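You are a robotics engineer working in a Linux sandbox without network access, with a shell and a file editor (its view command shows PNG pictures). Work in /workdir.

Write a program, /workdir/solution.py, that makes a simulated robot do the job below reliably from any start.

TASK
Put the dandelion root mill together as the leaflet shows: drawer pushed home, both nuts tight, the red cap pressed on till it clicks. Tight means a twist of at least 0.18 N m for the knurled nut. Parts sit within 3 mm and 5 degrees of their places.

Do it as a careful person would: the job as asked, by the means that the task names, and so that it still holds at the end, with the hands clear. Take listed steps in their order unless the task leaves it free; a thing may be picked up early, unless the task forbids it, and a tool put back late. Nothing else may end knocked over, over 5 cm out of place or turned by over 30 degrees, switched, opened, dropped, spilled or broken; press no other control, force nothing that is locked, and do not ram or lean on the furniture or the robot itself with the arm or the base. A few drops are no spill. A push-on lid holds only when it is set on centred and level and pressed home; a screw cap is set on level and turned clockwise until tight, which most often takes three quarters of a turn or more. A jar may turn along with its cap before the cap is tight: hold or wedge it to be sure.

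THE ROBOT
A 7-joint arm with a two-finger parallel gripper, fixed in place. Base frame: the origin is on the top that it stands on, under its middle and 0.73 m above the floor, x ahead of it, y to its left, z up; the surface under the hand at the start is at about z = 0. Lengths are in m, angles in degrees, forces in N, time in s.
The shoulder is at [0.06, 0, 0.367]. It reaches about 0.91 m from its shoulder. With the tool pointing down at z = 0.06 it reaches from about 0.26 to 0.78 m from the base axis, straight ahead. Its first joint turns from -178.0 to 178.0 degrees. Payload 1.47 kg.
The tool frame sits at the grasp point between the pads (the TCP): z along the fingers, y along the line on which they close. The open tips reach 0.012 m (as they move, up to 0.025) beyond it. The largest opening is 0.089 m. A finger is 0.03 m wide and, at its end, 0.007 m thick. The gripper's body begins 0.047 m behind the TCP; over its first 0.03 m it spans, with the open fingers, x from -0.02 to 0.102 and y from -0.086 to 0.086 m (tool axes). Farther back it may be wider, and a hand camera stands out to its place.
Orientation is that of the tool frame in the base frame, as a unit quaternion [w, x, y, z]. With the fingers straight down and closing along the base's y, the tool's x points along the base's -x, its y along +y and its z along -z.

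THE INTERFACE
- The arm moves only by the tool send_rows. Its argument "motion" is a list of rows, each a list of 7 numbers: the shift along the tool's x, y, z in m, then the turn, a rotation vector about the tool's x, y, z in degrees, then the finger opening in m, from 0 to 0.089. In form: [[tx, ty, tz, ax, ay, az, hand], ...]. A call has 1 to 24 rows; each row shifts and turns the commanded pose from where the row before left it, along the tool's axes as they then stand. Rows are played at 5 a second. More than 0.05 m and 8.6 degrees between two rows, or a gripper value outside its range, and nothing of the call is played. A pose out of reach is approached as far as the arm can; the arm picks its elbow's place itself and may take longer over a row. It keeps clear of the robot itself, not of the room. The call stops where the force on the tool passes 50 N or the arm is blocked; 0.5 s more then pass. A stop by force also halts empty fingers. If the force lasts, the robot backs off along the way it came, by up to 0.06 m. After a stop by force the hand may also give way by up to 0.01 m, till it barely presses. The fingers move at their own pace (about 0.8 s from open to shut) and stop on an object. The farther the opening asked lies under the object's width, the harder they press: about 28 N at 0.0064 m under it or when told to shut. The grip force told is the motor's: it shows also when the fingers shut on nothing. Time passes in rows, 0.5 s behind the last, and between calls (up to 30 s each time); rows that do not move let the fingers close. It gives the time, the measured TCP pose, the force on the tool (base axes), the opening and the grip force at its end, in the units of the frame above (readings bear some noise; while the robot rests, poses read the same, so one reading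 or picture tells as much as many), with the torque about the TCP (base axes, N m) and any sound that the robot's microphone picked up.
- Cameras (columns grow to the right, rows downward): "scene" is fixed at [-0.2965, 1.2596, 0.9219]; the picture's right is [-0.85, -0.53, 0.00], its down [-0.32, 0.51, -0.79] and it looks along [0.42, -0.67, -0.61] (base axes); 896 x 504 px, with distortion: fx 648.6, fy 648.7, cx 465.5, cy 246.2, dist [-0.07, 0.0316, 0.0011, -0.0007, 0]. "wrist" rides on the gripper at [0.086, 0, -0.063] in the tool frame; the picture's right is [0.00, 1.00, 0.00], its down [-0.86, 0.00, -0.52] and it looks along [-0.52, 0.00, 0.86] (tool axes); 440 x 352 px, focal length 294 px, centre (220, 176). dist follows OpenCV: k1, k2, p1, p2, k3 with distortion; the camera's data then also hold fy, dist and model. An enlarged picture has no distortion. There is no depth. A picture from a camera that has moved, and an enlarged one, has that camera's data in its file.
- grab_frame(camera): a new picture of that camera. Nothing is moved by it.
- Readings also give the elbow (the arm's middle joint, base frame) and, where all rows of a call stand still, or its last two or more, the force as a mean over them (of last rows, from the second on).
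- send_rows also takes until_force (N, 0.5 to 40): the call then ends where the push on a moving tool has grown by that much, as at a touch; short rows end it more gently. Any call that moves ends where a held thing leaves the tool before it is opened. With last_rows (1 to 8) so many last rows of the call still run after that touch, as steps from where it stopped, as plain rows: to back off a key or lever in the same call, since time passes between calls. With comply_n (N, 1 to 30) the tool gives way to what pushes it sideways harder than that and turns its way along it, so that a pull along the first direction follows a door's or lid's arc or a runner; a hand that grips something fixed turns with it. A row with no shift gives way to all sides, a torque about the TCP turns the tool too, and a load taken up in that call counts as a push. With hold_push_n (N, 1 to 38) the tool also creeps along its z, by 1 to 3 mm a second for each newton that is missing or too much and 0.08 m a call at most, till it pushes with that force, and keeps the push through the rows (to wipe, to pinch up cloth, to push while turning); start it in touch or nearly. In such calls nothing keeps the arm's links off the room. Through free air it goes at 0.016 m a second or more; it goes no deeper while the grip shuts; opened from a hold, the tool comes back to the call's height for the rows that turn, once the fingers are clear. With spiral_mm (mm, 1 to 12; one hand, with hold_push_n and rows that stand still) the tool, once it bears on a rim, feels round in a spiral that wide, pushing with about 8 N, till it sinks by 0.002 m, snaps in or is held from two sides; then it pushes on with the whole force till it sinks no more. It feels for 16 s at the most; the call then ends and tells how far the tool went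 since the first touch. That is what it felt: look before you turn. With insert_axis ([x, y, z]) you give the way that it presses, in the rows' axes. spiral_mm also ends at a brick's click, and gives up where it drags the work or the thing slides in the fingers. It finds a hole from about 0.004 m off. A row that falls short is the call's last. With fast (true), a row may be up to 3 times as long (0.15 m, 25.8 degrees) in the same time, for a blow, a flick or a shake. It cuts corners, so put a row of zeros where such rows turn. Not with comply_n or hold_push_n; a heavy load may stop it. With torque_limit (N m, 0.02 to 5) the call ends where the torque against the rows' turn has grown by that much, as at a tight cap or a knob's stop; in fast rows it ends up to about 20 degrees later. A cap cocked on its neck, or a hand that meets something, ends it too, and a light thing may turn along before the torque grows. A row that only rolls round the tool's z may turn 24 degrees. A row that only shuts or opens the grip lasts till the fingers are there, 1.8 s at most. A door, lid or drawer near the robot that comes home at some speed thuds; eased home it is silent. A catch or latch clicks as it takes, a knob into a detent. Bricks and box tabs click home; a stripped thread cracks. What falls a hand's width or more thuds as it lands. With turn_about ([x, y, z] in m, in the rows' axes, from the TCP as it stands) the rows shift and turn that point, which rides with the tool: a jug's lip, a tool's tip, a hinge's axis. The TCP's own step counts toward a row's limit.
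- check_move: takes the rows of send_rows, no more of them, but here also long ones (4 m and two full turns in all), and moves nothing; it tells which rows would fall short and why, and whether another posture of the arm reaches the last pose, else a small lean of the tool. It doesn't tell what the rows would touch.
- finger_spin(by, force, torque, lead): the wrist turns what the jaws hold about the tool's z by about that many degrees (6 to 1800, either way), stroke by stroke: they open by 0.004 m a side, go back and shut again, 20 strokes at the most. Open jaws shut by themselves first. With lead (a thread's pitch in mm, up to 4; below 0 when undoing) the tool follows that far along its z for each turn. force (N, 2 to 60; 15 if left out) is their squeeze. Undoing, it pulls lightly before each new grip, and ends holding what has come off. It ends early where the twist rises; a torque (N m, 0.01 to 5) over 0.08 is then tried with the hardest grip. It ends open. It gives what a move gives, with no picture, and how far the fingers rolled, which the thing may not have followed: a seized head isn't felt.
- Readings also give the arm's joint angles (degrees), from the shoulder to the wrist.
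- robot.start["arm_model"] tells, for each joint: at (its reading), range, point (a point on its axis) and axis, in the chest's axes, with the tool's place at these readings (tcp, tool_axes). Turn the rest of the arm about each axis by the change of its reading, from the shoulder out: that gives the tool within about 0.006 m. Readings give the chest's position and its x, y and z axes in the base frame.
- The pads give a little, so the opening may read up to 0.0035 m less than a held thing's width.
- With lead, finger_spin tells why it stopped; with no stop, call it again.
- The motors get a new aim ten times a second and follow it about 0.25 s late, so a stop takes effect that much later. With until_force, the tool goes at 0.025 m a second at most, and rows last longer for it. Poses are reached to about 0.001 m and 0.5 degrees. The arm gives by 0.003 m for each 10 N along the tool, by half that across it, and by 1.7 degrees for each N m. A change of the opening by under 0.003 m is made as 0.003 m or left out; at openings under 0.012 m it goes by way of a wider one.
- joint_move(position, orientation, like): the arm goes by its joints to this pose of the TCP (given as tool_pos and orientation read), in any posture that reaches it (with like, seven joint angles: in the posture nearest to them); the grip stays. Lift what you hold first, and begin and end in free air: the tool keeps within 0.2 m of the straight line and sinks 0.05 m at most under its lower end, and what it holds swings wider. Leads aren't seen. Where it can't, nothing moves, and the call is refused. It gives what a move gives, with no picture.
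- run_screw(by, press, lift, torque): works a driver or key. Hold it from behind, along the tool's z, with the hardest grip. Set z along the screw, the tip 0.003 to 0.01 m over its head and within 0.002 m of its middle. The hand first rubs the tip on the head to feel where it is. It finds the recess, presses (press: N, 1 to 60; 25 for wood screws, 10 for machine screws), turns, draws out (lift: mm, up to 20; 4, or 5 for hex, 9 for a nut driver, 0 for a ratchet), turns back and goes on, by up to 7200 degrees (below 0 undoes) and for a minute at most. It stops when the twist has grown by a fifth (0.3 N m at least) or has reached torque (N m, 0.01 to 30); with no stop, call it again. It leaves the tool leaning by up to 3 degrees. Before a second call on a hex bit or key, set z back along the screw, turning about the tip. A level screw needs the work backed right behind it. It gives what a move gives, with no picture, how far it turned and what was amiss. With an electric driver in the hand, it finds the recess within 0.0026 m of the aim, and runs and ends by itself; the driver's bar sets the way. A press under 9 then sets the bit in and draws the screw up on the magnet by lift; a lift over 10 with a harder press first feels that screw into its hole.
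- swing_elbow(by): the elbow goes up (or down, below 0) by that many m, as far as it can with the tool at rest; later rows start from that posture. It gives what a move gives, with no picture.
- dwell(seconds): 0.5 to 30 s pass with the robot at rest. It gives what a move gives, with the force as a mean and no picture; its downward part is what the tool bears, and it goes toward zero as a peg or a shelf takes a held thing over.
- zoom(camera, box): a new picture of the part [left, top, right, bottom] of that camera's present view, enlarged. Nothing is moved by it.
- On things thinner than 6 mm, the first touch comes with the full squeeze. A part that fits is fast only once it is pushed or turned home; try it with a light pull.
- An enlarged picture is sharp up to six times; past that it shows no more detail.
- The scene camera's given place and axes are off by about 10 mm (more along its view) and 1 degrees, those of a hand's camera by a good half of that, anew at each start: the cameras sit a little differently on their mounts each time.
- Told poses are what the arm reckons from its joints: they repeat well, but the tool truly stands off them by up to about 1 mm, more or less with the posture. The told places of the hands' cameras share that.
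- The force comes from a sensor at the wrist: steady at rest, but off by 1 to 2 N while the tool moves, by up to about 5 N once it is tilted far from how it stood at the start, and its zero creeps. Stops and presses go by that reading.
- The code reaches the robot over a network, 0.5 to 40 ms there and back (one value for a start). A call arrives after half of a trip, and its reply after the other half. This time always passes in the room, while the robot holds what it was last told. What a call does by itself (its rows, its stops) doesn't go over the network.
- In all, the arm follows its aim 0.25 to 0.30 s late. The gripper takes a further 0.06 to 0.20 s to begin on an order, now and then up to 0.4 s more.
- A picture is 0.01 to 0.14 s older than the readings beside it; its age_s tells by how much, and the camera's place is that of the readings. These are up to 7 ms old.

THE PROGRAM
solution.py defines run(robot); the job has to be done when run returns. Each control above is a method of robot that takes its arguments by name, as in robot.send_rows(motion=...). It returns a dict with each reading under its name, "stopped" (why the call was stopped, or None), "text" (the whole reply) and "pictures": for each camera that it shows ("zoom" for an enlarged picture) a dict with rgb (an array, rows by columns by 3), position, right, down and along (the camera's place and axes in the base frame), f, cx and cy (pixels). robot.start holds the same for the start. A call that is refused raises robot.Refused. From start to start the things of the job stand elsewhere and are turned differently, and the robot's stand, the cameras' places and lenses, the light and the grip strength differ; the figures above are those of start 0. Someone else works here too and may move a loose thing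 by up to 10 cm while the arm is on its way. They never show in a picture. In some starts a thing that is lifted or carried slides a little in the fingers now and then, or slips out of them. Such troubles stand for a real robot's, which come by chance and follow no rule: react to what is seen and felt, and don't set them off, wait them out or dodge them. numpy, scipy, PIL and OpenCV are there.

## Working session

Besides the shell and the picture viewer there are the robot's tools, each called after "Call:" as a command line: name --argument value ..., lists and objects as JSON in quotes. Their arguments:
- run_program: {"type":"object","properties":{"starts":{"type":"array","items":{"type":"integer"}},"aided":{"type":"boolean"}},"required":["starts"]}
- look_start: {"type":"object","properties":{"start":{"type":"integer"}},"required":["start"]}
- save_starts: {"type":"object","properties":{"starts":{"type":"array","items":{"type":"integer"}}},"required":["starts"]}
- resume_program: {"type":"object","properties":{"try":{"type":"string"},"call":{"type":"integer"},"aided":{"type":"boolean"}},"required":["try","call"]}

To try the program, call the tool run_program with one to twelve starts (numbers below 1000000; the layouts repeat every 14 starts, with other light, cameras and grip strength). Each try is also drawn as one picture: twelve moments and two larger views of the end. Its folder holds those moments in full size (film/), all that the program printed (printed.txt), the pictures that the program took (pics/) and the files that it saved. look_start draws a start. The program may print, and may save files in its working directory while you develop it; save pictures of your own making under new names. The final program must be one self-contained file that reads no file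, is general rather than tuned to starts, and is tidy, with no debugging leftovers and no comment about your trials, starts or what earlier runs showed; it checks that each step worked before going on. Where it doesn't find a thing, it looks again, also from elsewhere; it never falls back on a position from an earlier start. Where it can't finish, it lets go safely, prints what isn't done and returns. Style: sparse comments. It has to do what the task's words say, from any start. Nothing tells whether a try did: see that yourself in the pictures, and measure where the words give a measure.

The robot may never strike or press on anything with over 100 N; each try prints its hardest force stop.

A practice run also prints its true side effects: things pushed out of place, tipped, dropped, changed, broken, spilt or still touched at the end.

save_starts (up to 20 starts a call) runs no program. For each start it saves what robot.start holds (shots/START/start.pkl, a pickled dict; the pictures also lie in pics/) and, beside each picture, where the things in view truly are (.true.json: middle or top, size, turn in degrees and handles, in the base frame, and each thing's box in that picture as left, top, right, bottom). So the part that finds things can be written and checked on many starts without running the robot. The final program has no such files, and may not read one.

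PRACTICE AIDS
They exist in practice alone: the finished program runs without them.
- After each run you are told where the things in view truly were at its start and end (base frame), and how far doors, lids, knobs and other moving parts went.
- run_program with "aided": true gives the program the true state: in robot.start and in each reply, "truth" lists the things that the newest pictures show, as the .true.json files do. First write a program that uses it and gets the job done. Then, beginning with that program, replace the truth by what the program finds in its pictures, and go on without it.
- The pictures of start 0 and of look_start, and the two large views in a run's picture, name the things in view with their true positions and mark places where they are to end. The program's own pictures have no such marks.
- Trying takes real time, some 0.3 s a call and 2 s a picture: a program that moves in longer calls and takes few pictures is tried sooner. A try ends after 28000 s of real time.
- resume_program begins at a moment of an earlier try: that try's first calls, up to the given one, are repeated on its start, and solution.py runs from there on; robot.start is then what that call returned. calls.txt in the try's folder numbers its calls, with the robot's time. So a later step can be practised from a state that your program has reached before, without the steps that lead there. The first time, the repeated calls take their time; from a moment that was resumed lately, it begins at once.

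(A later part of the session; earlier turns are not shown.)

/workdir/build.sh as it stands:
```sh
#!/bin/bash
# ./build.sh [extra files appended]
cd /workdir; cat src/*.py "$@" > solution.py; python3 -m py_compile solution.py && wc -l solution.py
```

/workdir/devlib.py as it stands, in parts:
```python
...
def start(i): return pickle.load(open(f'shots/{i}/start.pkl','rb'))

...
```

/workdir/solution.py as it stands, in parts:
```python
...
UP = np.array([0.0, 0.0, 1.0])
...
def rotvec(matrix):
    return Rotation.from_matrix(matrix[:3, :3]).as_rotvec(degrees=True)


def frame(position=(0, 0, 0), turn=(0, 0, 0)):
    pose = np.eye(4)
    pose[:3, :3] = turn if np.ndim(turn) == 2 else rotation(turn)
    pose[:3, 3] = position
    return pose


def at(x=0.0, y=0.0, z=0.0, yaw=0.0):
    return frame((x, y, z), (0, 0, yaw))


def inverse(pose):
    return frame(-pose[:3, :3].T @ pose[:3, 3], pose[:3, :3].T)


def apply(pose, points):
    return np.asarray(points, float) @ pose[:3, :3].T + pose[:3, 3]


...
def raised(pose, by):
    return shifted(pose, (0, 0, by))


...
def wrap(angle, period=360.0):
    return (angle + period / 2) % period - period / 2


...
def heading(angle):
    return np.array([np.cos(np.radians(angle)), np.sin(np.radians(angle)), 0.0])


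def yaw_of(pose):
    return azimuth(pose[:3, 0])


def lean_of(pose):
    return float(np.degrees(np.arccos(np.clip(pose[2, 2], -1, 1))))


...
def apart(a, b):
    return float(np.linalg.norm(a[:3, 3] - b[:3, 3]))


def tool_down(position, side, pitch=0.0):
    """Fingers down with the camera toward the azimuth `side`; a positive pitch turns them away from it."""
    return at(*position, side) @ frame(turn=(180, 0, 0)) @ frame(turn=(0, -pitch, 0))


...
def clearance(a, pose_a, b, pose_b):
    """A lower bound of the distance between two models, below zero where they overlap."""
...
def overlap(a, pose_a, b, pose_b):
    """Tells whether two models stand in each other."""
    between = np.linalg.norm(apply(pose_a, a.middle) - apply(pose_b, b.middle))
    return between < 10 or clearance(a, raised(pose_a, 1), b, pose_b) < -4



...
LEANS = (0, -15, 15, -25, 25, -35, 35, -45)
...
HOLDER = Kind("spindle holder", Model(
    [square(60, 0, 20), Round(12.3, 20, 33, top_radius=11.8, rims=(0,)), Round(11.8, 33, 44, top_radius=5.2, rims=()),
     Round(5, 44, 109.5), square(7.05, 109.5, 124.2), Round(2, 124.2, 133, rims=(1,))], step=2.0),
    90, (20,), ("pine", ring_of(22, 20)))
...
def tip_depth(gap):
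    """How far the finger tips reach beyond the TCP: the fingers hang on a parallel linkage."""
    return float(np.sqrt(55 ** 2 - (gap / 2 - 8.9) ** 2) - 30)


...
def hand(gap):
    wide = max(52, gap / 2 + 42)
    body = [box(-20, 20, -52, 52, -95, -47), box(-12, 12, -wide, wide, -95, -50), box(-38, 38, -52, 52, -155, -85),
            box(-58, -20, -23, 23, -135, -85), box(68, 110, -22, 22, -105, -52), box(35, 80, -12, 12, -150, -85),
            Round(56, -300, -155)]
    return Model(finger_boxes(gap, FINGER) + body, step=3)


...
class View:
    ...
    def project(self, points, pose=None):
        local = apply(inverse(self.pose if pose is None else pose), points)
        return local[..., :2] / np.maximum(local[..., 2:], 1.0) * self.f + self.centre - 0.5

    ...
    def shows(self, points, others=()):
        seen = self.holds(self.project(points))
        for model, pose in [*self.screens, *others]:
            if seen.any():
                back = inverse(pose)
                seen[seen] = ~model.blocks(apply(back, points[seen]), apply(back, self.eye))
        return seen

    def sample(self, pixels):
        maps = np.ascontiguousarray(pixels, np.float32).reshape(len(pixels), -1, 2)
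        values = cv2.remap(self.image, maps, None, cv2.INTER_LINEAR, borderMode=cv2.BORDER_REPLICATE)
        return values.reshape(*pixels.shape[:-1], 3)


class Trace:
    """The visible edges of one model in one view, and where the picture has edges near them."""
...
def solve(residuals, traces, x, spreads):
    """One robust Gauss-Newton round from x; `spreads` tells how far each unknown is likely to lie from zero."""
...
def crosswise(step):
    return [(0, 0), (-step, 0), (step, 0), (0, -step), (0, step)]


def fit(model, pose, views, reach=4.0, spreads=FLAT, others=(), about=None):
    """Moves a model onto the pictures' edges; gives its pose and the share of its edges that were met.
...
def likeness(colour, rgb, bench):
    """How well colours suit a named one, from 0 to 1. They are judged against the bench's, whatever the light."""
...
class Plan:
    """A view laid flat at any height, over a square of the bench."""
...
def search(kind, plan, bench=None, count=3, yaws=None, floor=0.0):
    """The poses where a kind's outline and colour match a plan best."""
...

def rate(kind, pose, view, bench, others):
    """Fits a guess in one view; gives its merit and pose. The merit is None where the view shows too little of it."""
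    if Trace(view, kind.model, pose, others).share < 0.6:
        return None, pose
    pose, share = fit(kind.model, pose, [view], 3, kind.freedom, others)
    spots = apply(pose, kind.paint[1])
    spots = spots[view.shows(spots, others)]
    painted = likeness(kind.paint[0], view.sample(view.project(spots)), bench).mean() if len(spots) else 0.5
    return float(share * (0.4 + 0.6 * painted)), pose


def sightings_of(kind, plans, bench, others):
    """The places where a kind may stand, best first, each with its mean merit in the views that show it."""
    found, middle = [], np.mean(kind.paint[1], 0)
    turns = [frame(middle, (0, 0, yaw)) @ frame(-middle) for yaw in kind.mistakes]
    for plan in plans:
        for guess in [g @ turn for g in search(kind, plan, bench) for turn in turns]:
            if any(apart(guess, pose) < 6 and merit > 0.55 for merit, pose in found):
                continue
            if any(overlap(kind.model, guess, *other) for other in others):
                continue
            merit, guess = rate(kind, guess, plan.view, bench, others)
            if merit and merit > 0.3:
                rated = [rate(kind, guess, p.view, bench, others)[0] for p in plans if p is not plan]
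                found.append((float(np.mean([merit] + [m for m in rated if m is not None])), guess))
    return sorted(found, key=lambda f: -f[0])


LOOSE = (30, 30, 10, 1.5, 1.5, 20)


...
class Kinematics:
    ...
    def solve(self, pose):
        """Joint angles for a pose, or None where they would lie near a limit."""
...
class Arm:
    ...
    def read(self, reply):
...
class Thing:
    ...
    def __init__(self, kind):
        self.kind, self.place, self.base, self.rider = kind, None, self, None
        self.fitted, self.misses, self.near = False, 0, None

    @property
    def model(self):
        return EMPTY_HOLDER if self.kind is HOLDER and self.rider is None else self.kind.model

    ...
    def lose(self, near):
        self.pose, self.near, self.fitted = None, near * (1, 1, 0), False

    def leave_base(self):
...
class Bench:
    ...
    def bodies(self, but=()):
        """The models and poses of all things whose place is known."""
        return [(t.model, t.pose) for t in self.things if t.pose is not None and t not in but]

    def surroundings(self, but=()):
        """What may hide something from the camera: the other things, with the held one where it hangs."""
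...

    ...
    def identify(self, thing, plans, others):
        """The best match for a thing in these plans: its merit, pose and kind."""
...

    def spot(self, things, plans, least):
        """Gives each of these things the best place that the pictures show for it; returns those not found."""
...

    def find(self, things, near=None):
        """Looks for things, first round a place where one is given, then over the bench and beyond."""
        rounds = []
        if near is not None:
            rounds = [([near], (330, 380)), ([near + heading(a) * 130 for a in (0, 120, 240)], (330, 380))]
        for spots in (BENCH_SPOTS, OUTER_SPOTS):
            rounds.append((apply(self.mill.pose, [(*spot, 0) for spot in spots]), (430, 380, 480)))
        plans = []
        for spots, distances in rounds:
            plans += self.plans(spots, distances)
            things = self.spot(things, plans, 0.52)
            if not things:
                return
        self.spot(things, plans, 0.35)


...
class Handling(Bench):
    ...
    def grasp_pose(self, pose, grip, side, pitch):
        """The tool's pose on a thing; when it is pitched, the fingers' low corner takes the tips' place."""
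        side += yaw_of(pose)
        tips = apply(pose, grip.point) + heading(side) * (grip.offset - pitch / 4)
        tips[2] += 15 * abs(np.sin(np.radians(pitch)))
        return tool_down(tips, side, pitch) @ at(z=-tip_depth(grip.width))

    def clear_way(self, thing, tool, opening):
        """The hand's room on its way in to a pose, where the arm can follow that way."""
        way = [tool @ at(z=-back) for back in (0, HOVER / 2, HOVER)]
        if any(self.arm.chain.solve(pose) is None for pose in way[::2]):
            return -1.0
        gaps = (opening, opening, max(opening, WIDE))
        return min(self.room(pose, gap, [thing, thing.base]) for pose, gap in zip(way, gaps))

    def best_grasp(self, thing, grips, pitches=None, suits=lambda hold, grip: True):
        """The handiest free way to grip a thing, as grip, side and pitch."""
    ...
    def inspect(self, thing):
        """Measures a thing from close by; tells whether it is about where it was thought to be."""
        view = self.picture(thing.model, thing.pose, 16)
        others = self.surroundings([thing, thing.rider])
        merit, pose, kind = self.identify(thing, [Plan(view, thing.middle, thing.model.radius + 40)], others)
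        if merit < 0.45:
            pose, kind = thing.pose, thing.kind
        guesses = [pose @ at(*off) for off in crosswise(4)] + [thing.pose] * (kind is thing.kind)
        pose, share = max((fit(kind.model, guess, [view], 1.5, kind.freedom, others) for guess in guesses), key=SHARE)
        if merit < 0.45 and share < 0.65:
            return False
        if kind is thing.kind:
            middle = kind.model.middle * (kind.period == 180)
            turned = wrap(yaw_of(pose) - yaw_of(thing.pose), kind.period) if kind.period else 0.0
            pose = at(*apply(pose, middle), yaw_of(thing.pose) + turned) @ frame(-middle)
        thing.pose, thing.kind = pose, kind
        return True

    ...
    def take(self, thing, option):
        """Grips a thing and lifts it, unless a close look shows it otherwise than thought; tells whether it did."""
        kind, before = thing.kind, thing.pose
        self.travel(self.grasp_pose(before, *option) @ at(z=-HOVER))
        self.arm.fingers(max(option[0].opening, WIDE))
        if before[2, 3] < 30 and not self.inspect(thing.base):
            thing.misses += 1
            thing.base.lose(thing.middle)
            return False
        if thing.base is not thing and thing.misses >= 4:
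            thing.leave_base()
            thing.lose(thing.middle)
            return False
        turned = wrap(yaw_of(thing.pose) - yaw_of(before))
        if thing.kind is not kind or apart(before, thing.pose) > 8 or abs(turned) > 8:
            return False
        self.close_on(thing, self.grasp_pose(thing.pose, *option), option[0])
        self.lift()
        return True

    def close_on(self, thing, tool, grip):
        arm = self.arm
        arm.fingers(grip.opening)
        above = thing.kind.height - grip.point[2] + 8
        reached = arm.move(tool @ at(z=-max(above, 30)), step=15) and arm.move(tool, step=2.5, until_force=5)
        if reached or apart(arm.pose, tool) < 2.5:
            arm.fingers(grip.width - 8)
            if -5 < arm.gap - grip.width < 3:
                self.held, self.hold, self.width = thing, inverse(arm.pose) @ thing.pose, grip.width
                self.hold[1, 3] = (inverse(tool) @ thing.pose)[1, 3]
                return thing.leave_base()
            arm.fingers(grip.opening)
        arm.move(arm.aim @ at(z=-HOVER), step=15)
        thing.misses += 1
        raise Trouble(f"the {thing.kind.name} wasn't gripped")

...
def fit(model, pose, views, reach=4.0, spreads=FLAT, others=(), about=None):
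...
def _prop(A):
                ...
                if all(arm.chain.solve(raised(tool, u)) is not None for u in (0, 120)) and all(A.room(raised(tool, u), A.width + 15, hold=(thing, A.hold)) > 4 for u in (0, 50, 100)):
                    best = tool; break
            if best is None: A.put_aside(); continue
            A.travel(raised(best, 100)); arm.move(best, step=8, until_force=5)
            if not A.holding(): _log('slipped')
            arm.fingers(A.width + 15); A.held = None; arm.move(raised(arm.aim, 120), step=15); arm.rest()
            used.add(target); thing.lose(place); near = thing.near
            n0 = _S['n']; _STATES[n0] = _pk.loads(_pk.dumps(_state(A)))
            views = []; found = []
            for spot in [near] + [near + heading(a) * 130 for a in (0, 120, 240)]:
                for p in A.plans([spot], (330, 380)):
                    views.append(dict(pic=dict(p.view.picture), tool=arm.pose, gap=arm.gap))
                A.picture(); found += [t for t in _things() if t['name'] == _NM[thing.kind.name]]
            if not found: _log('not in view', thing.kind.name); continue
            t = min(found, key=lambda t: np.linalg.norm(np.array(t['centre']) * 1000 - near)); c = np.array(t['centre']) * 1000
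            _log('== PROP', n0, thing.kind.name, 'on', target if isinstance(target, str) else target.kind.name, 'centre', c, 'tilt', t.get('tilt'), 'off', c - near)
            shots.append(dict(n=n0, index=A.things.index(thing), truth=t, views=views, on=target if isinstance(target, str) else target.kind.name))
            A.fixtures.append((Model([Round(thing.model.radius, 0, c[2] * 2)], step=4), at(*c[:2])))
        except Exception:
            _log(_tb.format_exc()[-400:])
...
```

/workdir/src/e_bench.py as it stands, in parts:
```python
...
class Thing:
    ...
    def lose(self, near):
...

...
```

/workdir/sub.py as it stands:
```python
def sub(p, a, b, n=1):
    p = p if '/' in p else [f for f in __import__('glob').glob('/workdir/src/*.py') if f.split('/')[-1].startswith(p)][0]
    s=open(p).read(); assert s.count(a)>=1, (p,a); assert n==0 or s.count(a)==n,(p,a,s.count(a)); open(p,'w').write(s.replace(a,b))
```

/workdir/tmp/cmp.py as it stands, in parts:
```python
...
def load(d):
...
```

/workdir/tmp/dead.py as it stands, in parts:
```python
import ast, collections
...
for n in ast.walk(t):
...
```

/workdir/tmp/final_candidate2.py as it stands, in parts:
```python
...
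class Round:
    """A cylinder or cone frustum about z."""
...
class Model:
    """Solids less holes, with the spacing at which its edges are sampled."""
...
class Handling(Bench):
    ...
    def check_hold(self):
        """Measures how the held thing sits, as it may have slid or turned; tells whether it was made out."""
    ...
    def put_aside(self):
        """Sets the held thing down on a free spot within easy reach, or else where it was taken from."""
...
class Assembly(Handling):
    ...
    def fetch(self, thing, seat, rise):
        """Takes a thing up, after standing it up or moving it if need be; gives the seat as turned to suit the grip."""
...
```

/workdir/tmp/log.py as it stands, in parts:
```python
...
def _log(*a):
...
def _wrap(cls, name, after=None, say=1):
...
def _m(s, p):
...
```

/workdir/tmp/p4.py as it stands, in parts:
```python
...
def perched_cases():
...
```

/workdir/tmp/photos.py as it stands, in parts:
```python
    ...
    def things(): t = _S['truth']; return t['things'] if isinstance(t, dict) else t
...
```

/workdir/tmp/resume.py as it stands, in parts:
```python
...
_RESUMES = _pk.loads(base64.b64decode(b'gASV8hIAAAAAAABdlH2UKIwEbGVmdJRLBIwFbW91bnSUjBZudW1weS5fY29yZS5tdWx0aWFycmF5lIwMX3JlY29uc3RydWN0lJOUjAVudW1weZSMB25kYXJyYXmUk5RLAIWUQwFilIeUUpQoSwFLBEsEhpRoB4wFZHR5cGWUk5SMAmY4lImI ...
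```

```bash
cd /workdir && rm -rf src_before_perch && cp -r src src_before_perch && cat > tmp/ed.py <<'P'
from sub import sub
sub('c', '''def rate(kind, pose, view, bench, others):
    """Fits a guess in one view; gives its merit and pose. The merit is None where the view shows too little of it."""
    if Trace(view, kind.model, pose, others).share < 0.6:
        return None, pose
    pose, share = fit(kind.model, pose, [view], 3, kind.freedom, others)
    spots = apply(pose, kind.paint[1])
    spots = spots[view.shows(spots, others)]
    painted = likeness(kind.paint[0], view.sample(view.project(spots)), bench).mean() if len(spots) else 0.5
    return float(share * (0.4 + 0.6 * painted)), pose
''', '''def guesses_of(kind, plan, bench, count=3, floor=0.0):
    middle = np.mean(kind.paint[1], 0)
    turns = [frame(middle, (0, 0, yaw)) @ frame(-middle) for yaw in kind.mistakes]
    return [pose @ turn for pose in search(kind, plan, bench, count, None, floor) for turn in turns]


def colouring(kind, pose, views, bench, others):
    """What a fit is worth by the colour that shows there, from 0.4 to 1."""
    spots = apply(pose, kind.paint[1])
    shown = [(view, spots[view.shows(spots, others)]) for view in views]
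    colours = [view.sample(view.project(points)) for view, points in shown if len(points)]
    return 0.4 + 0.6 * float(likeness(kind.paint[0], np.vstack(colours), bench).mean() if colours else 0.5)


def rate(kind, pose, view, bench, others):
    """Fits a guess in one view; gives its merit and pose. The merit is None where the view shows too little of it."""
    if Trace(view, kind.model, pose, others).share < 0.6:
        return None, pose
    pose, share = fit(kind.model, pose, [view], 3, kind.freedom, others)
    return share * colouring(kind, pose, [view], bench, others), pose
''')
sub('c', '''    found, middle = [], np.mean(kind.paint[1], 0)
    turns = [frame(middle, (0, 0, yaw)) @ frame(-middle) for yaw in kind.mistakes]
    for plan in plans:
        for guess in [g @ turn for g in search(kind, plan, bench) for turn in turns]:
''', '''    found = []
    for plan in plans:
        for guess in guesses_of(kind, plan, bench):
''')
sub('c', '''LOOSE = (30, 30, 10, 1.5, 1.5, 20)
''', '''def perches_of(kind, plans, bench, others, supports):
    """The poses in which a kind may lie on one of the supports or lean on it, each with its merit."""
    middle, views = frame(kind.model.middle), [plan.view for plan in plans]

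    def rated(pose, among):
        among = [view for view in among if Trace(view, kind.model, pose, others).share > 0.5]
        pose, share = fit(kind.model, pose, among, 6, (30, 30, 10, 15, 15, 20), others, pose @ middle)
        if any(overlap(kind.model, raised(pose, 4), *other) for other in others):
            return 0.0, pose
        return share * colouring(kind, pose, among, bench, others) - lean_of(pose) / 500, pose

    def rocked(pose):
        return max((rated(pose @ middle @ frame(turn=(*tilt, 0)) @ inverse(middle), views) for tilt in crosswise(12)),
                   key=itemgetter(0))

    found = [rated(guess, [plan.view])
             for plan in plans for floor in (6, 20, DECK) for guess in guesses_of(kind, plan, bench, 2, floor)
             if any(clearance(kind.model, raised(guess, -10), *support) < 15 for support in supports)]
    return [rocked(rocked(pose)[1]) for merit, pose in sorted(found, key=itemgetter(0))[-4:] if merit > 0.35]


LOOSE = (30, 30, 10, 1.5, 1.5, 20)
''')
sub('e', "        self.fitted, self.misses, self.near = False, 0, None\n", "        self.fitted, self.perched, self.misses, self.near = False, False, 0, None\n")
sub('e', "        self.pose, self.near, self.fitted = None, near * (1, 1, 0), False\n", "        self.pose, self.near, self.fitted, self.perched = None, near * (1, 1, 0), False, False\n")
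sub('e', '''    def find(self, things, near=None):
''', '''    def spot_perched(self, thing, plans, least):
        """Looks for a lost thing on top of another or leaning on one; tells whether it was found so."""
        others, supports = self.surroundings([thing]), self.bodies([thing])
        kinds = thing.kinds if thing.near is not None and thing.kind is not HOLDER else []
        found = [(*best, kind) for kind in kinds for best in perches_of(kind, plans, self.colour, others, supports)]
        merit, pose, kind = max(found, key=itemgetter(0), default=(0.0, None, None))
        if merit > least:
            thing.pose, thing.kind, thing.perched = pose, kind, True
        return merit > least

    def find(self, things, near=None):
''')
sub('e', '''        self.spot(things, plans, 0.35)
''', '''        if near is None or not self.spot_perched(things[0], plans[:6], 0.48):
            self.spot(things, plans, 0.35)
''')
sub('e', "        kinds = thing.kinds if thing.near is not None and thing.kind is not HOLDER else []\n", "        kinds = [] if thing.kind is HOLDER else thing.kinds\n")
sub('f', '''        side += yaw_of(pose)
        tips = apply(pose, grip.point) + heading(side) * (grip.offset - pitch / 4)
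        tips[2] += 15 * abs(np.sin(np.radians(pitch)))
        return tool_down(tips, side, pitch) @ at(z=-tip_depth(grip.width))
''', '''        tips = grip.point + heading(side) * (grip.offset - pitch / 4) + UP * 15 * abs(np.sin(np.radians(pitch)))
        return pose @ tool_down(tips, side, pitch) @ at(z=-tip_depth(grip.width))
''')
sub('f', '''        if any(self.arm.chain.solve(pose) is None for pose in way[::2]):
            return -1.0
''', '''        grounded = thing.perched and apply(tool, hand(round(opening)).cloud)[:, 2].min() < 2
        if grounded or any(self.arm.chain.solve(pose) is None for pose in way[::2]):
            return -1.0
''')
sub('f', '''        merit, pose, kind = self.identify(thing, [Plan(view, thing.middle, thing.model.radius + 40)], others)
''', '''        if thing.perched:
            thing.pose, share = fit(thing.model, thing.pose, [view], 3, (4, 4, 1.5, 3, 3, 5), others)
            return share > 0.5
        plans = [Plan(view, thing.middle, thing.model.radius + 40)]
        merit, pose, kind = self.identify(thing, plans, others)
''')
sub('f', '''        if merit < 0.45 and share < 0.65:
''', '''        if thing.near is not None and share < 0.7 and self.spot_perched(thing, plans, max(0.55, share + 0.1)):
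            return True
        if merit < 0.45 and share < 0.65:
''')
sub('f', "        if before[2, 3] < 30 and not self.inspect(thing.base):\n", "        if (before[2, 3] < 30 or thing.perched) and not self.inspect(thing.base):\n")
sub('f', '''        turned = wrap(yaw_of(thing.pose) - yaw_of(before))
        if thing.kind is not kind or apart(before, thing.pose) > 8 or abs(turned) > 8:
''', '''        turned = np.linalg.norm(rotvec(inverse(before) @ thing.pose))
        if thing.kind is not kind or apart(before, thing.pose) > 8 or turned > 8:
''')
sub('f', '''                self.hold[1, 3] = (inverse(tool) @ thing.pose)[1, 3]
''', '''                self.hold[1, 3], thing.perched = (inverse(tool) @ thing.pose)[1, 3], False
''')
P
./py tmp/ed.py && ./build.sh && awk 'length > 120' solution.py | wc -l
cat > tmp/p6.py <<'P'
exec(open('/workdir/tmp/p4.py').read())
part = int(sys.argv[1])
for i, (name, A, thing, plans, s) in enumerate(perched_cases()):
    if i % 2 != part: continue
    c = np.array(s['truth']['centre']) * 1000; t0 = time.time()
    ok = A.spot_perched(thing, plans, 0.48); k, p = thing.kind, thing.pose
    if not ok: print(name, k.name, 'NOT FOUND'); continue
    o1 = A.best_grasp(thing, k.grips); o2 = A.best_grasp(thing, k.rightings); o3 = A.best_grasp(thing, k.spare_grips + k.grips, LEANS)
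    f = lambda o: o and (o[1], o[2])
    print(name, k.name, s['on'], 'tilt', s['truth'].get('tilt'), f"t{time.time() - t0:.0f} k{lean_of(k.rest):.0f} L{lean_of(p @ k.rest):.0f} e{np.linalg.norm(apply(p @ k.rest, k.part.model.middle) - c):.0f}", f(o1), f(o2), f(o3), flush=True)
P
(./py tmp/p6.py 0 > tmp/p3_0.txt 2>&1 & ./py tmp/p6.py 1 > tmp/p3_1.txt 2>&1; wait); sort tmp/p3_?.txt
```

```text
1958 solution.py
0
Still running in the background as job /tmp/bash_jobs.1000/2ff02f56de50 (pid 26016).
```

```bash
cat /tmp/bash_jobs.1000/2ff02f56de50/stdout /tmp/bash_jobs.1000/2ff02f56de50/stderr | cut -c1-160
```

```text
1958 solution.py
0
start0:70 drawer NOT FOUND
start115 hopper nut tilt 108 t109 k90 L112 e3 None None (0, -35)
start1:127 drawer collar tilt 11 t134 k0 L12 e2 (180, 0) None (180, 0)
start1:321 nut holder tilt 39 t55 k39 L39 e3 None None None
start1:370 crank foot tilt 13 t127 k0 L12 e2 None None (180, -15)
start2:178 collar holder tilt 0 t19 k0 L0 e1 (30, 0) None (30, 15)
start2:238 cap deck tilt 0 t41 k0 L1 e2 (345, 0) None (60, 15)
start3:124 ring burr nut tilt 26 t47 k0 L26 e1 (330, 0) None (330, 0)
start3:175 spindle bridge tilt 90 t19 k96 L90 e4 None None (0, 35)
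start3:233 nut deck tilt 0 t63 k0 L0 e2 (180, 0) None (180, 0)
start3:284 collar holder tilt 0 t20 k0 L0 e1 (135, 0) None (300, 15)
start3:331 crank foot tilt 69 t127 k77 L69 e2 None None (180, 0)
start3:74 drawer cap tilt 15 t121 k0 L15 e1 None None (90, 0)
start5:230 collar deck tilt 0 t23 k0 L0 e1 (315, 0) None (255, -15)
start5:70 drawer bridge tilt 16 t152 k0 L16 e2 (0, 0) None (0, 0)
start8:273 cap deck tilt 0 t35 k0 L1 e2 (105, 0) None (105, -15)
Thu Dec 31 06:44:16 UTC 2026
```

```bash
cd /workdir && cat > tmp/mkperch.py <<'P'
import pickle, glob, base64, numpy as np
S = []
for d in sorted(glob.glob('runs/049_*')):
    L = pickle.load(open(d + '/log.pkl', 'rb'))['states']; earlier = []
    for s in pickle.load(open(d + '/prop.pkl', 'rb')):
        st = dict(L[s['n']], n=s['n'], index=s['index'], earlier=list(earlier)); S.append(st)
        earlier.append((s['index'], np.array(s['truth']['centre']) * 1000))
s = dict(pickle.load(open('runs/048_start115/log.pkl', 'rb'))['states'][152], n=142, index=None); S.append(s)
open('tmp/resume.py', 'w').write(f"import base64\n_RESUMES = _pk.loads(base64.b64decode({base64.b64encode(pickle.dumps(S))!r}))\n")
P
./py tmp/mkperch.py
cat > tmp/perchtest.py <<'P'
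_run5 = run
def run(robot):
    global _RESUMES
    p = np.array(robot.start['tool_pos']) * 1000
    if min(np.linalg.norm(s['aim'][:3, 3] - p) for s in _RESUMES[:-1]) > 4: _RESUMES = _RESUMES[-1:]
    _run5(robot)
_restore0 = _restore
def _restore(A, s):
    todo = list(A.todo); _restore0(A, s)
    if s['index'] is None:
        A.arm.aim, A.arm.opening = A.arm.pose, 51.5; A.hopper.lose(A.arm.pose[:3, 3]); A.todo = A.todo[:2]; return
    t = A.things[s['index']]
    for k, c in s['earlier']:
        if c[2] > 0: A.fixtures.append((Model([Round(A.things[k].model.radius * 0.8, 0, c[2] * 2)], step=4), at(*c[:2])))
    def test():
        A.fetch(t, at(z=170), 30); _log('HELD', A.check_hold()); A.put_aside()
    A.todo = todo[2:4] if t is A.drawer else [('test', test)]
_wrap(Assembly, 'spot_perched', lambda s, a, r, st: _log('    perched', r, *([round(lean_of(a[0].kind.rest)), _m(s, a[0].pose)] if r else [])), 0)
P
./build.sh tmp/log.py tmp/resume.py tmp/perchtest.py
```

```text
2121 solution.py
```

Call:
resume_program --try "047_start115" --call 142

```text
start 115: the program ran to its end; ended at 613 s after 222 calls; force stops 0; side effects: none; picture: runs/050_start115/film.png
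truly, at the start (base frame, m): grounds drawer middle [0.25, 0.336, 0.024], turned 127.0 degrees; ring burr middle [0.571, 0.224, 0.011], turned -25.0 degrees; burr spindle middle [0.598, 0.385, 0.073], turned 1.0 degrees; mill hopper middle [0.303, 0.204, 0.023], turned -88.0 degrees; bearing bridge middle [0.578, 0.119, 0.01], turned 152.0 degrees; spacer collar middle [0.217, 0.494, 0.008], turned 68.0 degrees; mill crank middle [0.317, 0.493, 0.017], turned 175.0 degrees; knurled nut middle [0.38, 0.205, 0.008], turned 122.0 degrees; knurled nut middle [0.481, 0.207, 0.008], turned 30.0 degrees; spindle cap middle [0.136, 0.363, 0.009], turned -124.0 degrees; lettuce sign middle [-0.025, 0.359, 0.038], turned 0.0 degrees
truly, at the end (base frame, m): grounds drawer middle [0.42, 0.353, 0.034], turned 0.0 degrees; ring burr middle [0.42, 0.372, 0.085], turned 0.0 degrees; burr spindle middle [0.42, 0.372, 0.127], turned 90.0 degrees; mill hopper middle [0.419, 0.37, 0.105], turned -32.0 degrees; bearing bridge middle [0.419, 0.372, 0.138], turned -180.0 degrees; spacer collar middle [0.217, 0.494, 0.008], turned 68.0 degrees; mill crank middle [0.317, 0.493, 0.017], turned 175.0 degrees; knurled nut middle [0.38, 0.203, 0.008], turned 122.0 degrees; knurled nut middle [0.481, 0.207, 0.008], turned 30.0 degrees; spindle cap middle [0.136, 0.363, 0.009], turned -124.0 degrees; spindle holder middle [0.598, 0.384, 0.01], turned 1.0 degrees
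The mill is put together.
```

Call:
resume_program --try "049_start0" --call 70

```text
start 0: the program ran to its end; ended at 246 s after 48 calls; force stops 0; side effects: none; picture: runs/051_start0/film.png
truly, at the start (base frame, m): grounds drawer middle [0.231, 0.592, 0.024], turned 56.0 degrees; ring burr middle [0.293, 0.183, 0.011], turned 175.0 degrees; burr spindle middle [0.494, 0.381, 0.073], turned -105.0 degrees; mill hopper middle [0.486, 0.571, 0.023], turned -77.0 degrees; bearing bridge middle [0.397, 0.141, 0.01], turned -107.0 degrees; spacer collar middle [0.268, 0.701, 0.008], turned -103.0 degrees; mill crank middle [0.192, 0.334, 0.017], turned 146.0 degrees; knurled nut middle [0.203, 0.099, 0.008], turned -96.0 degrees; knurled nut middle [0.289, 0.113, 0.008], turned 96.0 degrees; spindle cap middle [0.357, 0.721, 0.009], turned 24.0 degrees
truly, at the end (base frame, m): grounds drawer middle [0.353, 0.43, 0.034], turned -90.0 degrees; ring burr middle [0.293, 0.183, 0.011], turned 175.0 degrees; burr spindle middle [0.494, 0.381, 0.073], turned -105.0 degrees; mill hopper middle [0.486, 0.571, 0.023], turned -77.0 degrees; bearing bridge middle [0.397, 0.141, 0.01], turned -107.0 degrees; spacer collar middle [0.268, 0.701, 0.008], turned -103.0 degrees; mill crank middle [0.192, 0.334, 0.017], turned 146.0 degrees; knurled nut middle [0.203, 0.099, 0.008], turned -96.0 degrees; knurled nut middle [0.289, 0.113, 0.008], turned 96.0 degrees; spindle cap middle [0.357, 0.721, 0.009], turned 24.0 degrees; spindle holder middle [0.494, 0.381, 0.01], turned -105.0 degrees
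The mill is put together.
```

```bash
cd /workdir; grep -vE "^[0-9]+ +(send_r|elbow)" runs/050_start115/log.txt | cut -c1-170 | head -50; grep -vE "^[0-9]+ +(send_r|elbow)" runs/051_start0/log.txt | cut -c1-170 | head -24
```

```text
143 == the hopper (t=0 real=0)
143 find
268 perched True 90 [-55.7 -161.4 18.3] yaw 52.9 lean 26.1
268 found ('hopper', 90, '[-55.7 -161.4 18.3] yaw 52.9 lean 26.1')
268 shift hopper
272 inspect True pic 272 share 0.97 [0.4 0.3 0.8] [-0.1 0.6 -0.6] FALL 90
276 grip [-43.4 0 26.1] gap 59.7 q [1.5 -48.4]
277 put_aside
281 hold True pic 281 share 0.98 [-42.4 1.1 26.5] turn [0 0.4 0.6] gap 59.7 q [-24.7 -140.2]
291 inspect True pic 291 share 1.00 [-0.6 -1. 0] [0 0 -0.2] FALL 90
295 grip [-30.6 0 38.6] gap 59.7 q [-6.2 -10.7]
296 stand_up
307 find
314 found ('hopper', 0, '[192.2 -108.9 0.6] yaw -2.2 lean 0.0')
318 inspect True pic 318 share 0.97 [0.4 -0.5 0.2] [0 0 0] 
322 grip [-0.8 0 56.] gap 58.7 q [-7.9 -8.4]
326 hold True pic 326 share 0.95 [-0.5 1.3 56.4] turn [0 -0.2 0] gap 58.7 q [-1.9 0.8]
334 lowered [0.9 0.6 85.3] yaw 14.6 lean 0.4
338 seen pic 338 share 0.95 [0.1 -1.7 82.8] yaw 14.6 lean 0.0
338 == the bridge (t=568 real=772)
342 inspect True pic 342 share 0.89 [0.3 -0.3 -0.5] [0 0 -0.1] 
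346 grip [0 0 27.] gap 22.1 q [-14.7 26.3]
350 hold True pic 350 share 0.87 [-0.5 1.5 27.1] turn [0 -0.1 0.4] gap 22.1 q [-10.4 44.]
358 lowered [0.8 -0.4 127.4] yaw -179.9 lean 0.1
363 seen pic 363 share 0.90 [-0.9 -0.4 127.8] yaw -179.9 lean 0.2
364 end t 613.4 real 826 MB 340
71 == the drawer in its slot (t=0 real=1)
71 find
78 found ('drawer', 0, '[254.4 51.7 0.5] yaw 176.2 lean 0.0')
86 perched True 0 [258.2 -37.7 12.2] yaw -5.1 lean 13.4
86 inspect True pic 86 share 0.85 [-9.7 88.9 11.7] [20.4 4.8 177.9] 
90 inspect True pic 90 share 0.84 [0.9 0.4 -1.2] [0.9 0.1 0.1] 
94 grip [19.6 1.4 58.1] gap 11.2 q [3.5 -16.2]
98 hold True pic 98 share 0.82 [19. 4.1 57.8] turn [0.1 0 0.5] gap 10.8 q [19.3 -25.8]
99 mill pic 99 share 0.00 [0 0 0] yaw 0.0 lean 0.0
106 == the drawer pushed home (t=223 real=114)
115 dwell m=[-0.1 -93.6 48.6] F=[1.6 -13.2 3.1] Tz=-0.03 g=0.0 
117 seen pic 117 share 0.99 [0.3 -49.9 9.9] yaw 0.1 lean 0.2
118 end t 246.0 real 133 MB 132
```

Call:
resume_program --try "049_start1" --call 321

```text
start 1: the program ran to its end; ended at 642 s after 173 calls; force stops 0; side effects: ml hopper on the floor; picture: runs/052_start1/film.png
truly, at the start (base frame, m): grounds drawer middle [0.369, 0.299, 0.024], turned -109.0 degrees; ring burr middle [0.697, -0.23, 0.011], turned 21.0 degrees; burr spindle middle [0.628, 0.07, 0.073], turned -40.0 degrees; mill hopper middle [0.337, 0.011, 0.023], turned -75.0 degrees; bearing bridge middle [0.711, -0.062, 0.01], turned -50.0 degrees; spacer collar middle [0.467, 0.17, 0.008], turned 42.0 degrees; mill crank middle [0.526, -0.263, 0.017], turned -32.0 degrees; knurled nut middle [0.38, -0.057, 0.008], turned -6.0 degrees; knurled nut middle [0.604, -0.358, 0.008], turned 124.0 degrees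; spindle cap middle [0.423, -0.097, 0.009], turned 25.0 degrees; flower sign middle [0.24, 0.347, 0.038], turned -45.0 degrees; lettuce sign middle [0.201, 0.307, 0.038], turned -45.0 degrees; spindle holder middle [0.628, 0.07, 0.01], turned -40.0 degrees; leaf sign middle [0.198, 0.389, 0.038], turned -45.0 degrees; sign holder middle [0.199, 0.348, 0.01], turned -45.0 degrees; root sign middle [0.158, 0.349, 0.038], turned -45.0 degrees
truly, at the end (base frame, m): grounds drawer middle [0.447, 0.183, 0.031], turned -116.0 degrees; ring burr middle [0.649, -0.095, 0.011], turned -25.0 degrees; burr spindle middle [0.551, -0.374, 0.008], turned 44.0 degrees; bearing bridge middle [0.711, -0.062, 0.01], turned -50.0 degrees; spacer collar middle [0.498, 0.159, 0.008], turned 54.0 degrees; mill crank middle [0.526, -0.263, 0.017], turned -32.0 degrees; knurled nut middle [0.603, -0.175, 0.008], turned 57.0 degrees; knurled nut middle [0.603, -0.356, 0.008], turned 124.0 degrees; spindle cap middle [0.46, -0.124, 0.009], turned 58.0 degrees; mill leaflet middle [0.891, -0.054, 0.133], turned -45.0 degrees; spindle holder middle [0.628, 0.07, 0.01], turned -40.0 degrees
The mill is put together.
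```

Call:
resume_program --try "049_start3" --call 124

```text
start 3: the program ran to its end; ended at 248 s after 33 calls; force stops 0; side effects: none; picture: runs/053_start3/film.png
truly, at the start (base frame, m): grounds drawer middle [0.25, 0.336, 0.024], turned 127.0 degrees; ring burr middle [0.571, 0.224, 0.011], turned -25.0 degrees; burr spindle middle [0.598, 0.385, 0.073], turned 1.0 degrees; mill hopper middle [0.303, 0.204, 0.023], turned -88.0 degrees; bearing bridge middle [0.578, 0.119, 0.01], turned 152.0 degrees; spacer collar middle [0.217, 0.494, 0.008], turned 68.0 degrees; mill crank middle [0.317, 0.493, 0.017], turned 175.0 degrees; knurled nut middle [0.38, 0.205, 0.008], turned 122.0 degrees; knurled nut middle [0.481, 0.207, 0.008], turned 30.0 degrees; spindle cap middle [0.136, 0.363, 0.009], turned -124.0 degrees
truly, at the end (base frame, m): grounds drawer middle [0.114, 0.345, 0.033], turned -12.0 degrees; ring burr middle [0.571, 0.242, 0.011], turned -65.0 degrees; burr spindle middle [0.598, 0.385, 0.073], turned 1.0 degrees; mill hopper middle [0.303, 0.204, 0.023], turned -88.0 degrees; bearing bridge middle [0.493, 0.112, 0.01], turned 152.0 degrees; spacer collar middle [0.217, 0.494, 0.008], turned 68.0 degrees; mill crank middle [0.317, 0.493, 0.017], turned 175.0 degrees; knurled nut middle [0.38, 0.205, 0.008], turned 122.0 degrees; knurled nut middle [0.482, 0.208, 0.008], turned 29.0 degrees; spindle cap middle [0.14, 0.38, 0.009], turned -120.0 degrees; spindle holder middle [0.598, 0.385, 0.01], turned 1.0 degrees; mill leaflet middle [0.757, 0.564, 0.133], turned 6.0 degrees
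The mill is put together.
```

Call:
resume_program --try "049_start3" --call 74

```text
start 3: the program ran to its end; ended at 387 s after 120 calls; force stops 0; side effects: none; picture: runs/054_start3/film.png
truly, at the start (base frame, m): grounds drawer middle [0.25, 0.336, 0.024], turned 127.0 degrees; ring burr middle [0.571, 0.224, 0.011], turned -25.0 degrees; burr spindle middle [0.598, 0.385, 0.073], turned 1.0 degrees; mill hopper middle [0.303, 0.204, 0.023], turned -88.0 degrees; bearing bridge middle [0.578, 0.119, 0.01], turned 152.0 degrees; spacer collar middle [0.217, 0.494, 0.008], turned 68.0 degrees; mill crank middle [0.317, 0.493, 0.017], turned 175.0 degrees; knurled nut middle [0.38, 0.205, 0.008], turned 122.0 degrees; knurled nut middle [0.481, 0.207, 0.008], turned 30.0 degrees; spindle cap middle [0.136, 0.363, 0.009], turned -124.0 degrees
truly, at the end (base frame, m): grounds drawer middle [0.421, 0.353, 0.034], turned 0.0 degrees; ring burr middle [0.571, 0.224, 0.011], turned -25.0 degrees; burr spindle middle [0.598, 0.385, 0.073], turned 1.0 degrees; mill hopper middle [0.303, 0.204, 0.023], turned -88.0 degrees; bearing bridge middle [0.578, 0.119, 0.01], turned 152.0 degrees; spacer collar middle [0.217, 0.494, 0.008], turned 68.0 degrees; mill crank middle [0.317, 0.493, 0.017], turned 175.0 degrees; knurled nut middle [0.38, 0.205, 0.008], turned 122.0 degrees; knurled nut middle [0.481, 0.207, 0.008], turned 30.0 degrees; spindle cap middle [0.14, 0.38, 0.009], turned -120.0 degrees; spindle holder middle [0.598, 0.385, 0.01], turned 1.0 degrees
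The mill is put together.
```

```bash
cd /workdir; for r in 052_start1 053_start3 054_start3; do echo "--- $r"; grep -vE "^[0-9]+ +(send_r|elbow)" runs/$r/log.txt | cut -c1-150 | head -32; done
```

```text
--- 052_start1
322 == test (t=0 real=0)
322 find
446 perched True 39 [35.1 107.5 20.3] yaw -5.0 lean 9.9
446 found ('nut', 39, '[35.1 107.5 20.3] yaw -5.0 lean 9.9')
446 shift nut
452 inspect True pic 452 share 0.93 [-0.9 0.2 1.2] [0.5 -0.6 -1.] FALL 39
456 grip [13. 0 29.2] gap 25.2 q [2. -95.1]
457 put_aside
460 hold True pic 460 share 0.94 [13.9 0.2 29.3] turn [0 -0.3 -0.5] gap 25.2 q [-7.6 -71.5]
471 perched False
471 inspect True pic 471 share 0.65 [-1.1 0.4 0] [0 0 121.] FALL 180
475 inspect True pic 475 share 0.94 [-0.1 0.1 0.2] [0 0 -14.6] 
479 inspect True pic 479 share 0.87 [-0.2 0 -0.2] [0 0 0] 
483 grip [-0.3 0 29.6] gap 25.2 q [-6. -6.5]
485 hold True pic 485 share 1.00 [-0.3 -0.9 29.4] turn [0.1 0.4 0] gap 25.2 q [-6.2 -6.4]
485 HELD True
485 put_aside
488 hold True pic 488 share 0.98 [-0.2 -1. 29.3] turn [0.1 0 0] gap 25.2 q [-6.8 -5.5]
494 end t 642.2 real 431 MB 336
--- 053_start3
125 == test (t=0 real=1)
125 find
133 found ('ring burr', 0, '[74.4 -188.6 -0.7] yaw 20.8 lean 0.0')
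138 perched True 0 [71.5 -182.7 10.5] yaw 20.3 lean 23.5
138 inspect True pic 138 share 0.86 [-0.6 6.5 11.2] [23.3 3.1 -1.2] 
142 inspect True pic 142 share 0.91 [0.4 0.6 -0.4] [2.5 -0.9 0.1] 
146 grip [0.4 0 34.] gap 40.2 q [4.9 -11.4]
148 hold True pic 148 share 0.92 [0 0.7 34.2] turn [0.3 0.6 -0.3] gap 40.2 q [4.7 -10.7]
148 HELD True
148 put_aside
151 hold True pic 151 share 0.92 [-0.5 1. 34.6] turn [0.1 0 0] gap 40.2 q [-0.5 0.5]
157 end t 248.5 real 53 MB 132
--- 054_start3
75 == the drawer in its slot (t=0 real=0)
75 find
141 found ('drawer', 0, '[-313.4 -59.9 0.5] yaw -11.4 lean 0.0')
146 perched True 0 [-310.7 -50.6 1.3] yaw -11.9 lean 14.8
146 inspect True pic 146 share 0.83 [0.8 9.7 0.8] [14.8 -0.2 -0.4] 
146 shift drawer
150 inspect True pic 150 share 0.75 [0.6 -0.5 0.1] [-0.5 -0.1 0.1] 
154 grip [-45.4 39.5 47.3] gap 3.9 q [-0.2 111.1]
155 put_aside
158 hold True pic 158 share 0.80 [-43.6 40.5 47.8] turn [0.1 0.4 0] gap 3.9 q [16.2 18.9]
167 inspect True pic 167 share 0.79 [-0.7 -0.1 0] [0 0 0.1] 
171 grip [-20.5 -1.4 58.1] gap 10.9 q [12.7 106.]
175 hold True pic 175 share 0.89 [-20 -0.6 58.] turn [-0.1 -0.1 -0.1] gap 10.9 q [13.1 45.9]
183 == the drawer pushed home (t=365 real=418)
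191 dwell m=[0.1 -92.1 47.7] F=[-1.1 -13.2 4.2] Tz=0.01 g=0.0 
193 seen pic 193 share 0.94 [1.1 -49.8 9.8] yaw -0.0 lean 0.4
194 end t 387.5 real 438 MB 239
```

```bash
cd /workdir && ./build.sh && ./py tmp/dead.py && awk 'length > 120' solution.py | wc -l && grep -cE "open\(|pickle|truth|_log" solution.py; cp solution.py tmp/final_candidate3.py; md5sum solution.py
```

```text
1958 solution.py
attrs never read ['weight']
defs never used ['run']
names never read ['freedom', '_']
0
0
29a1d343b50f449aff6cb490994c021d  solution.py
```

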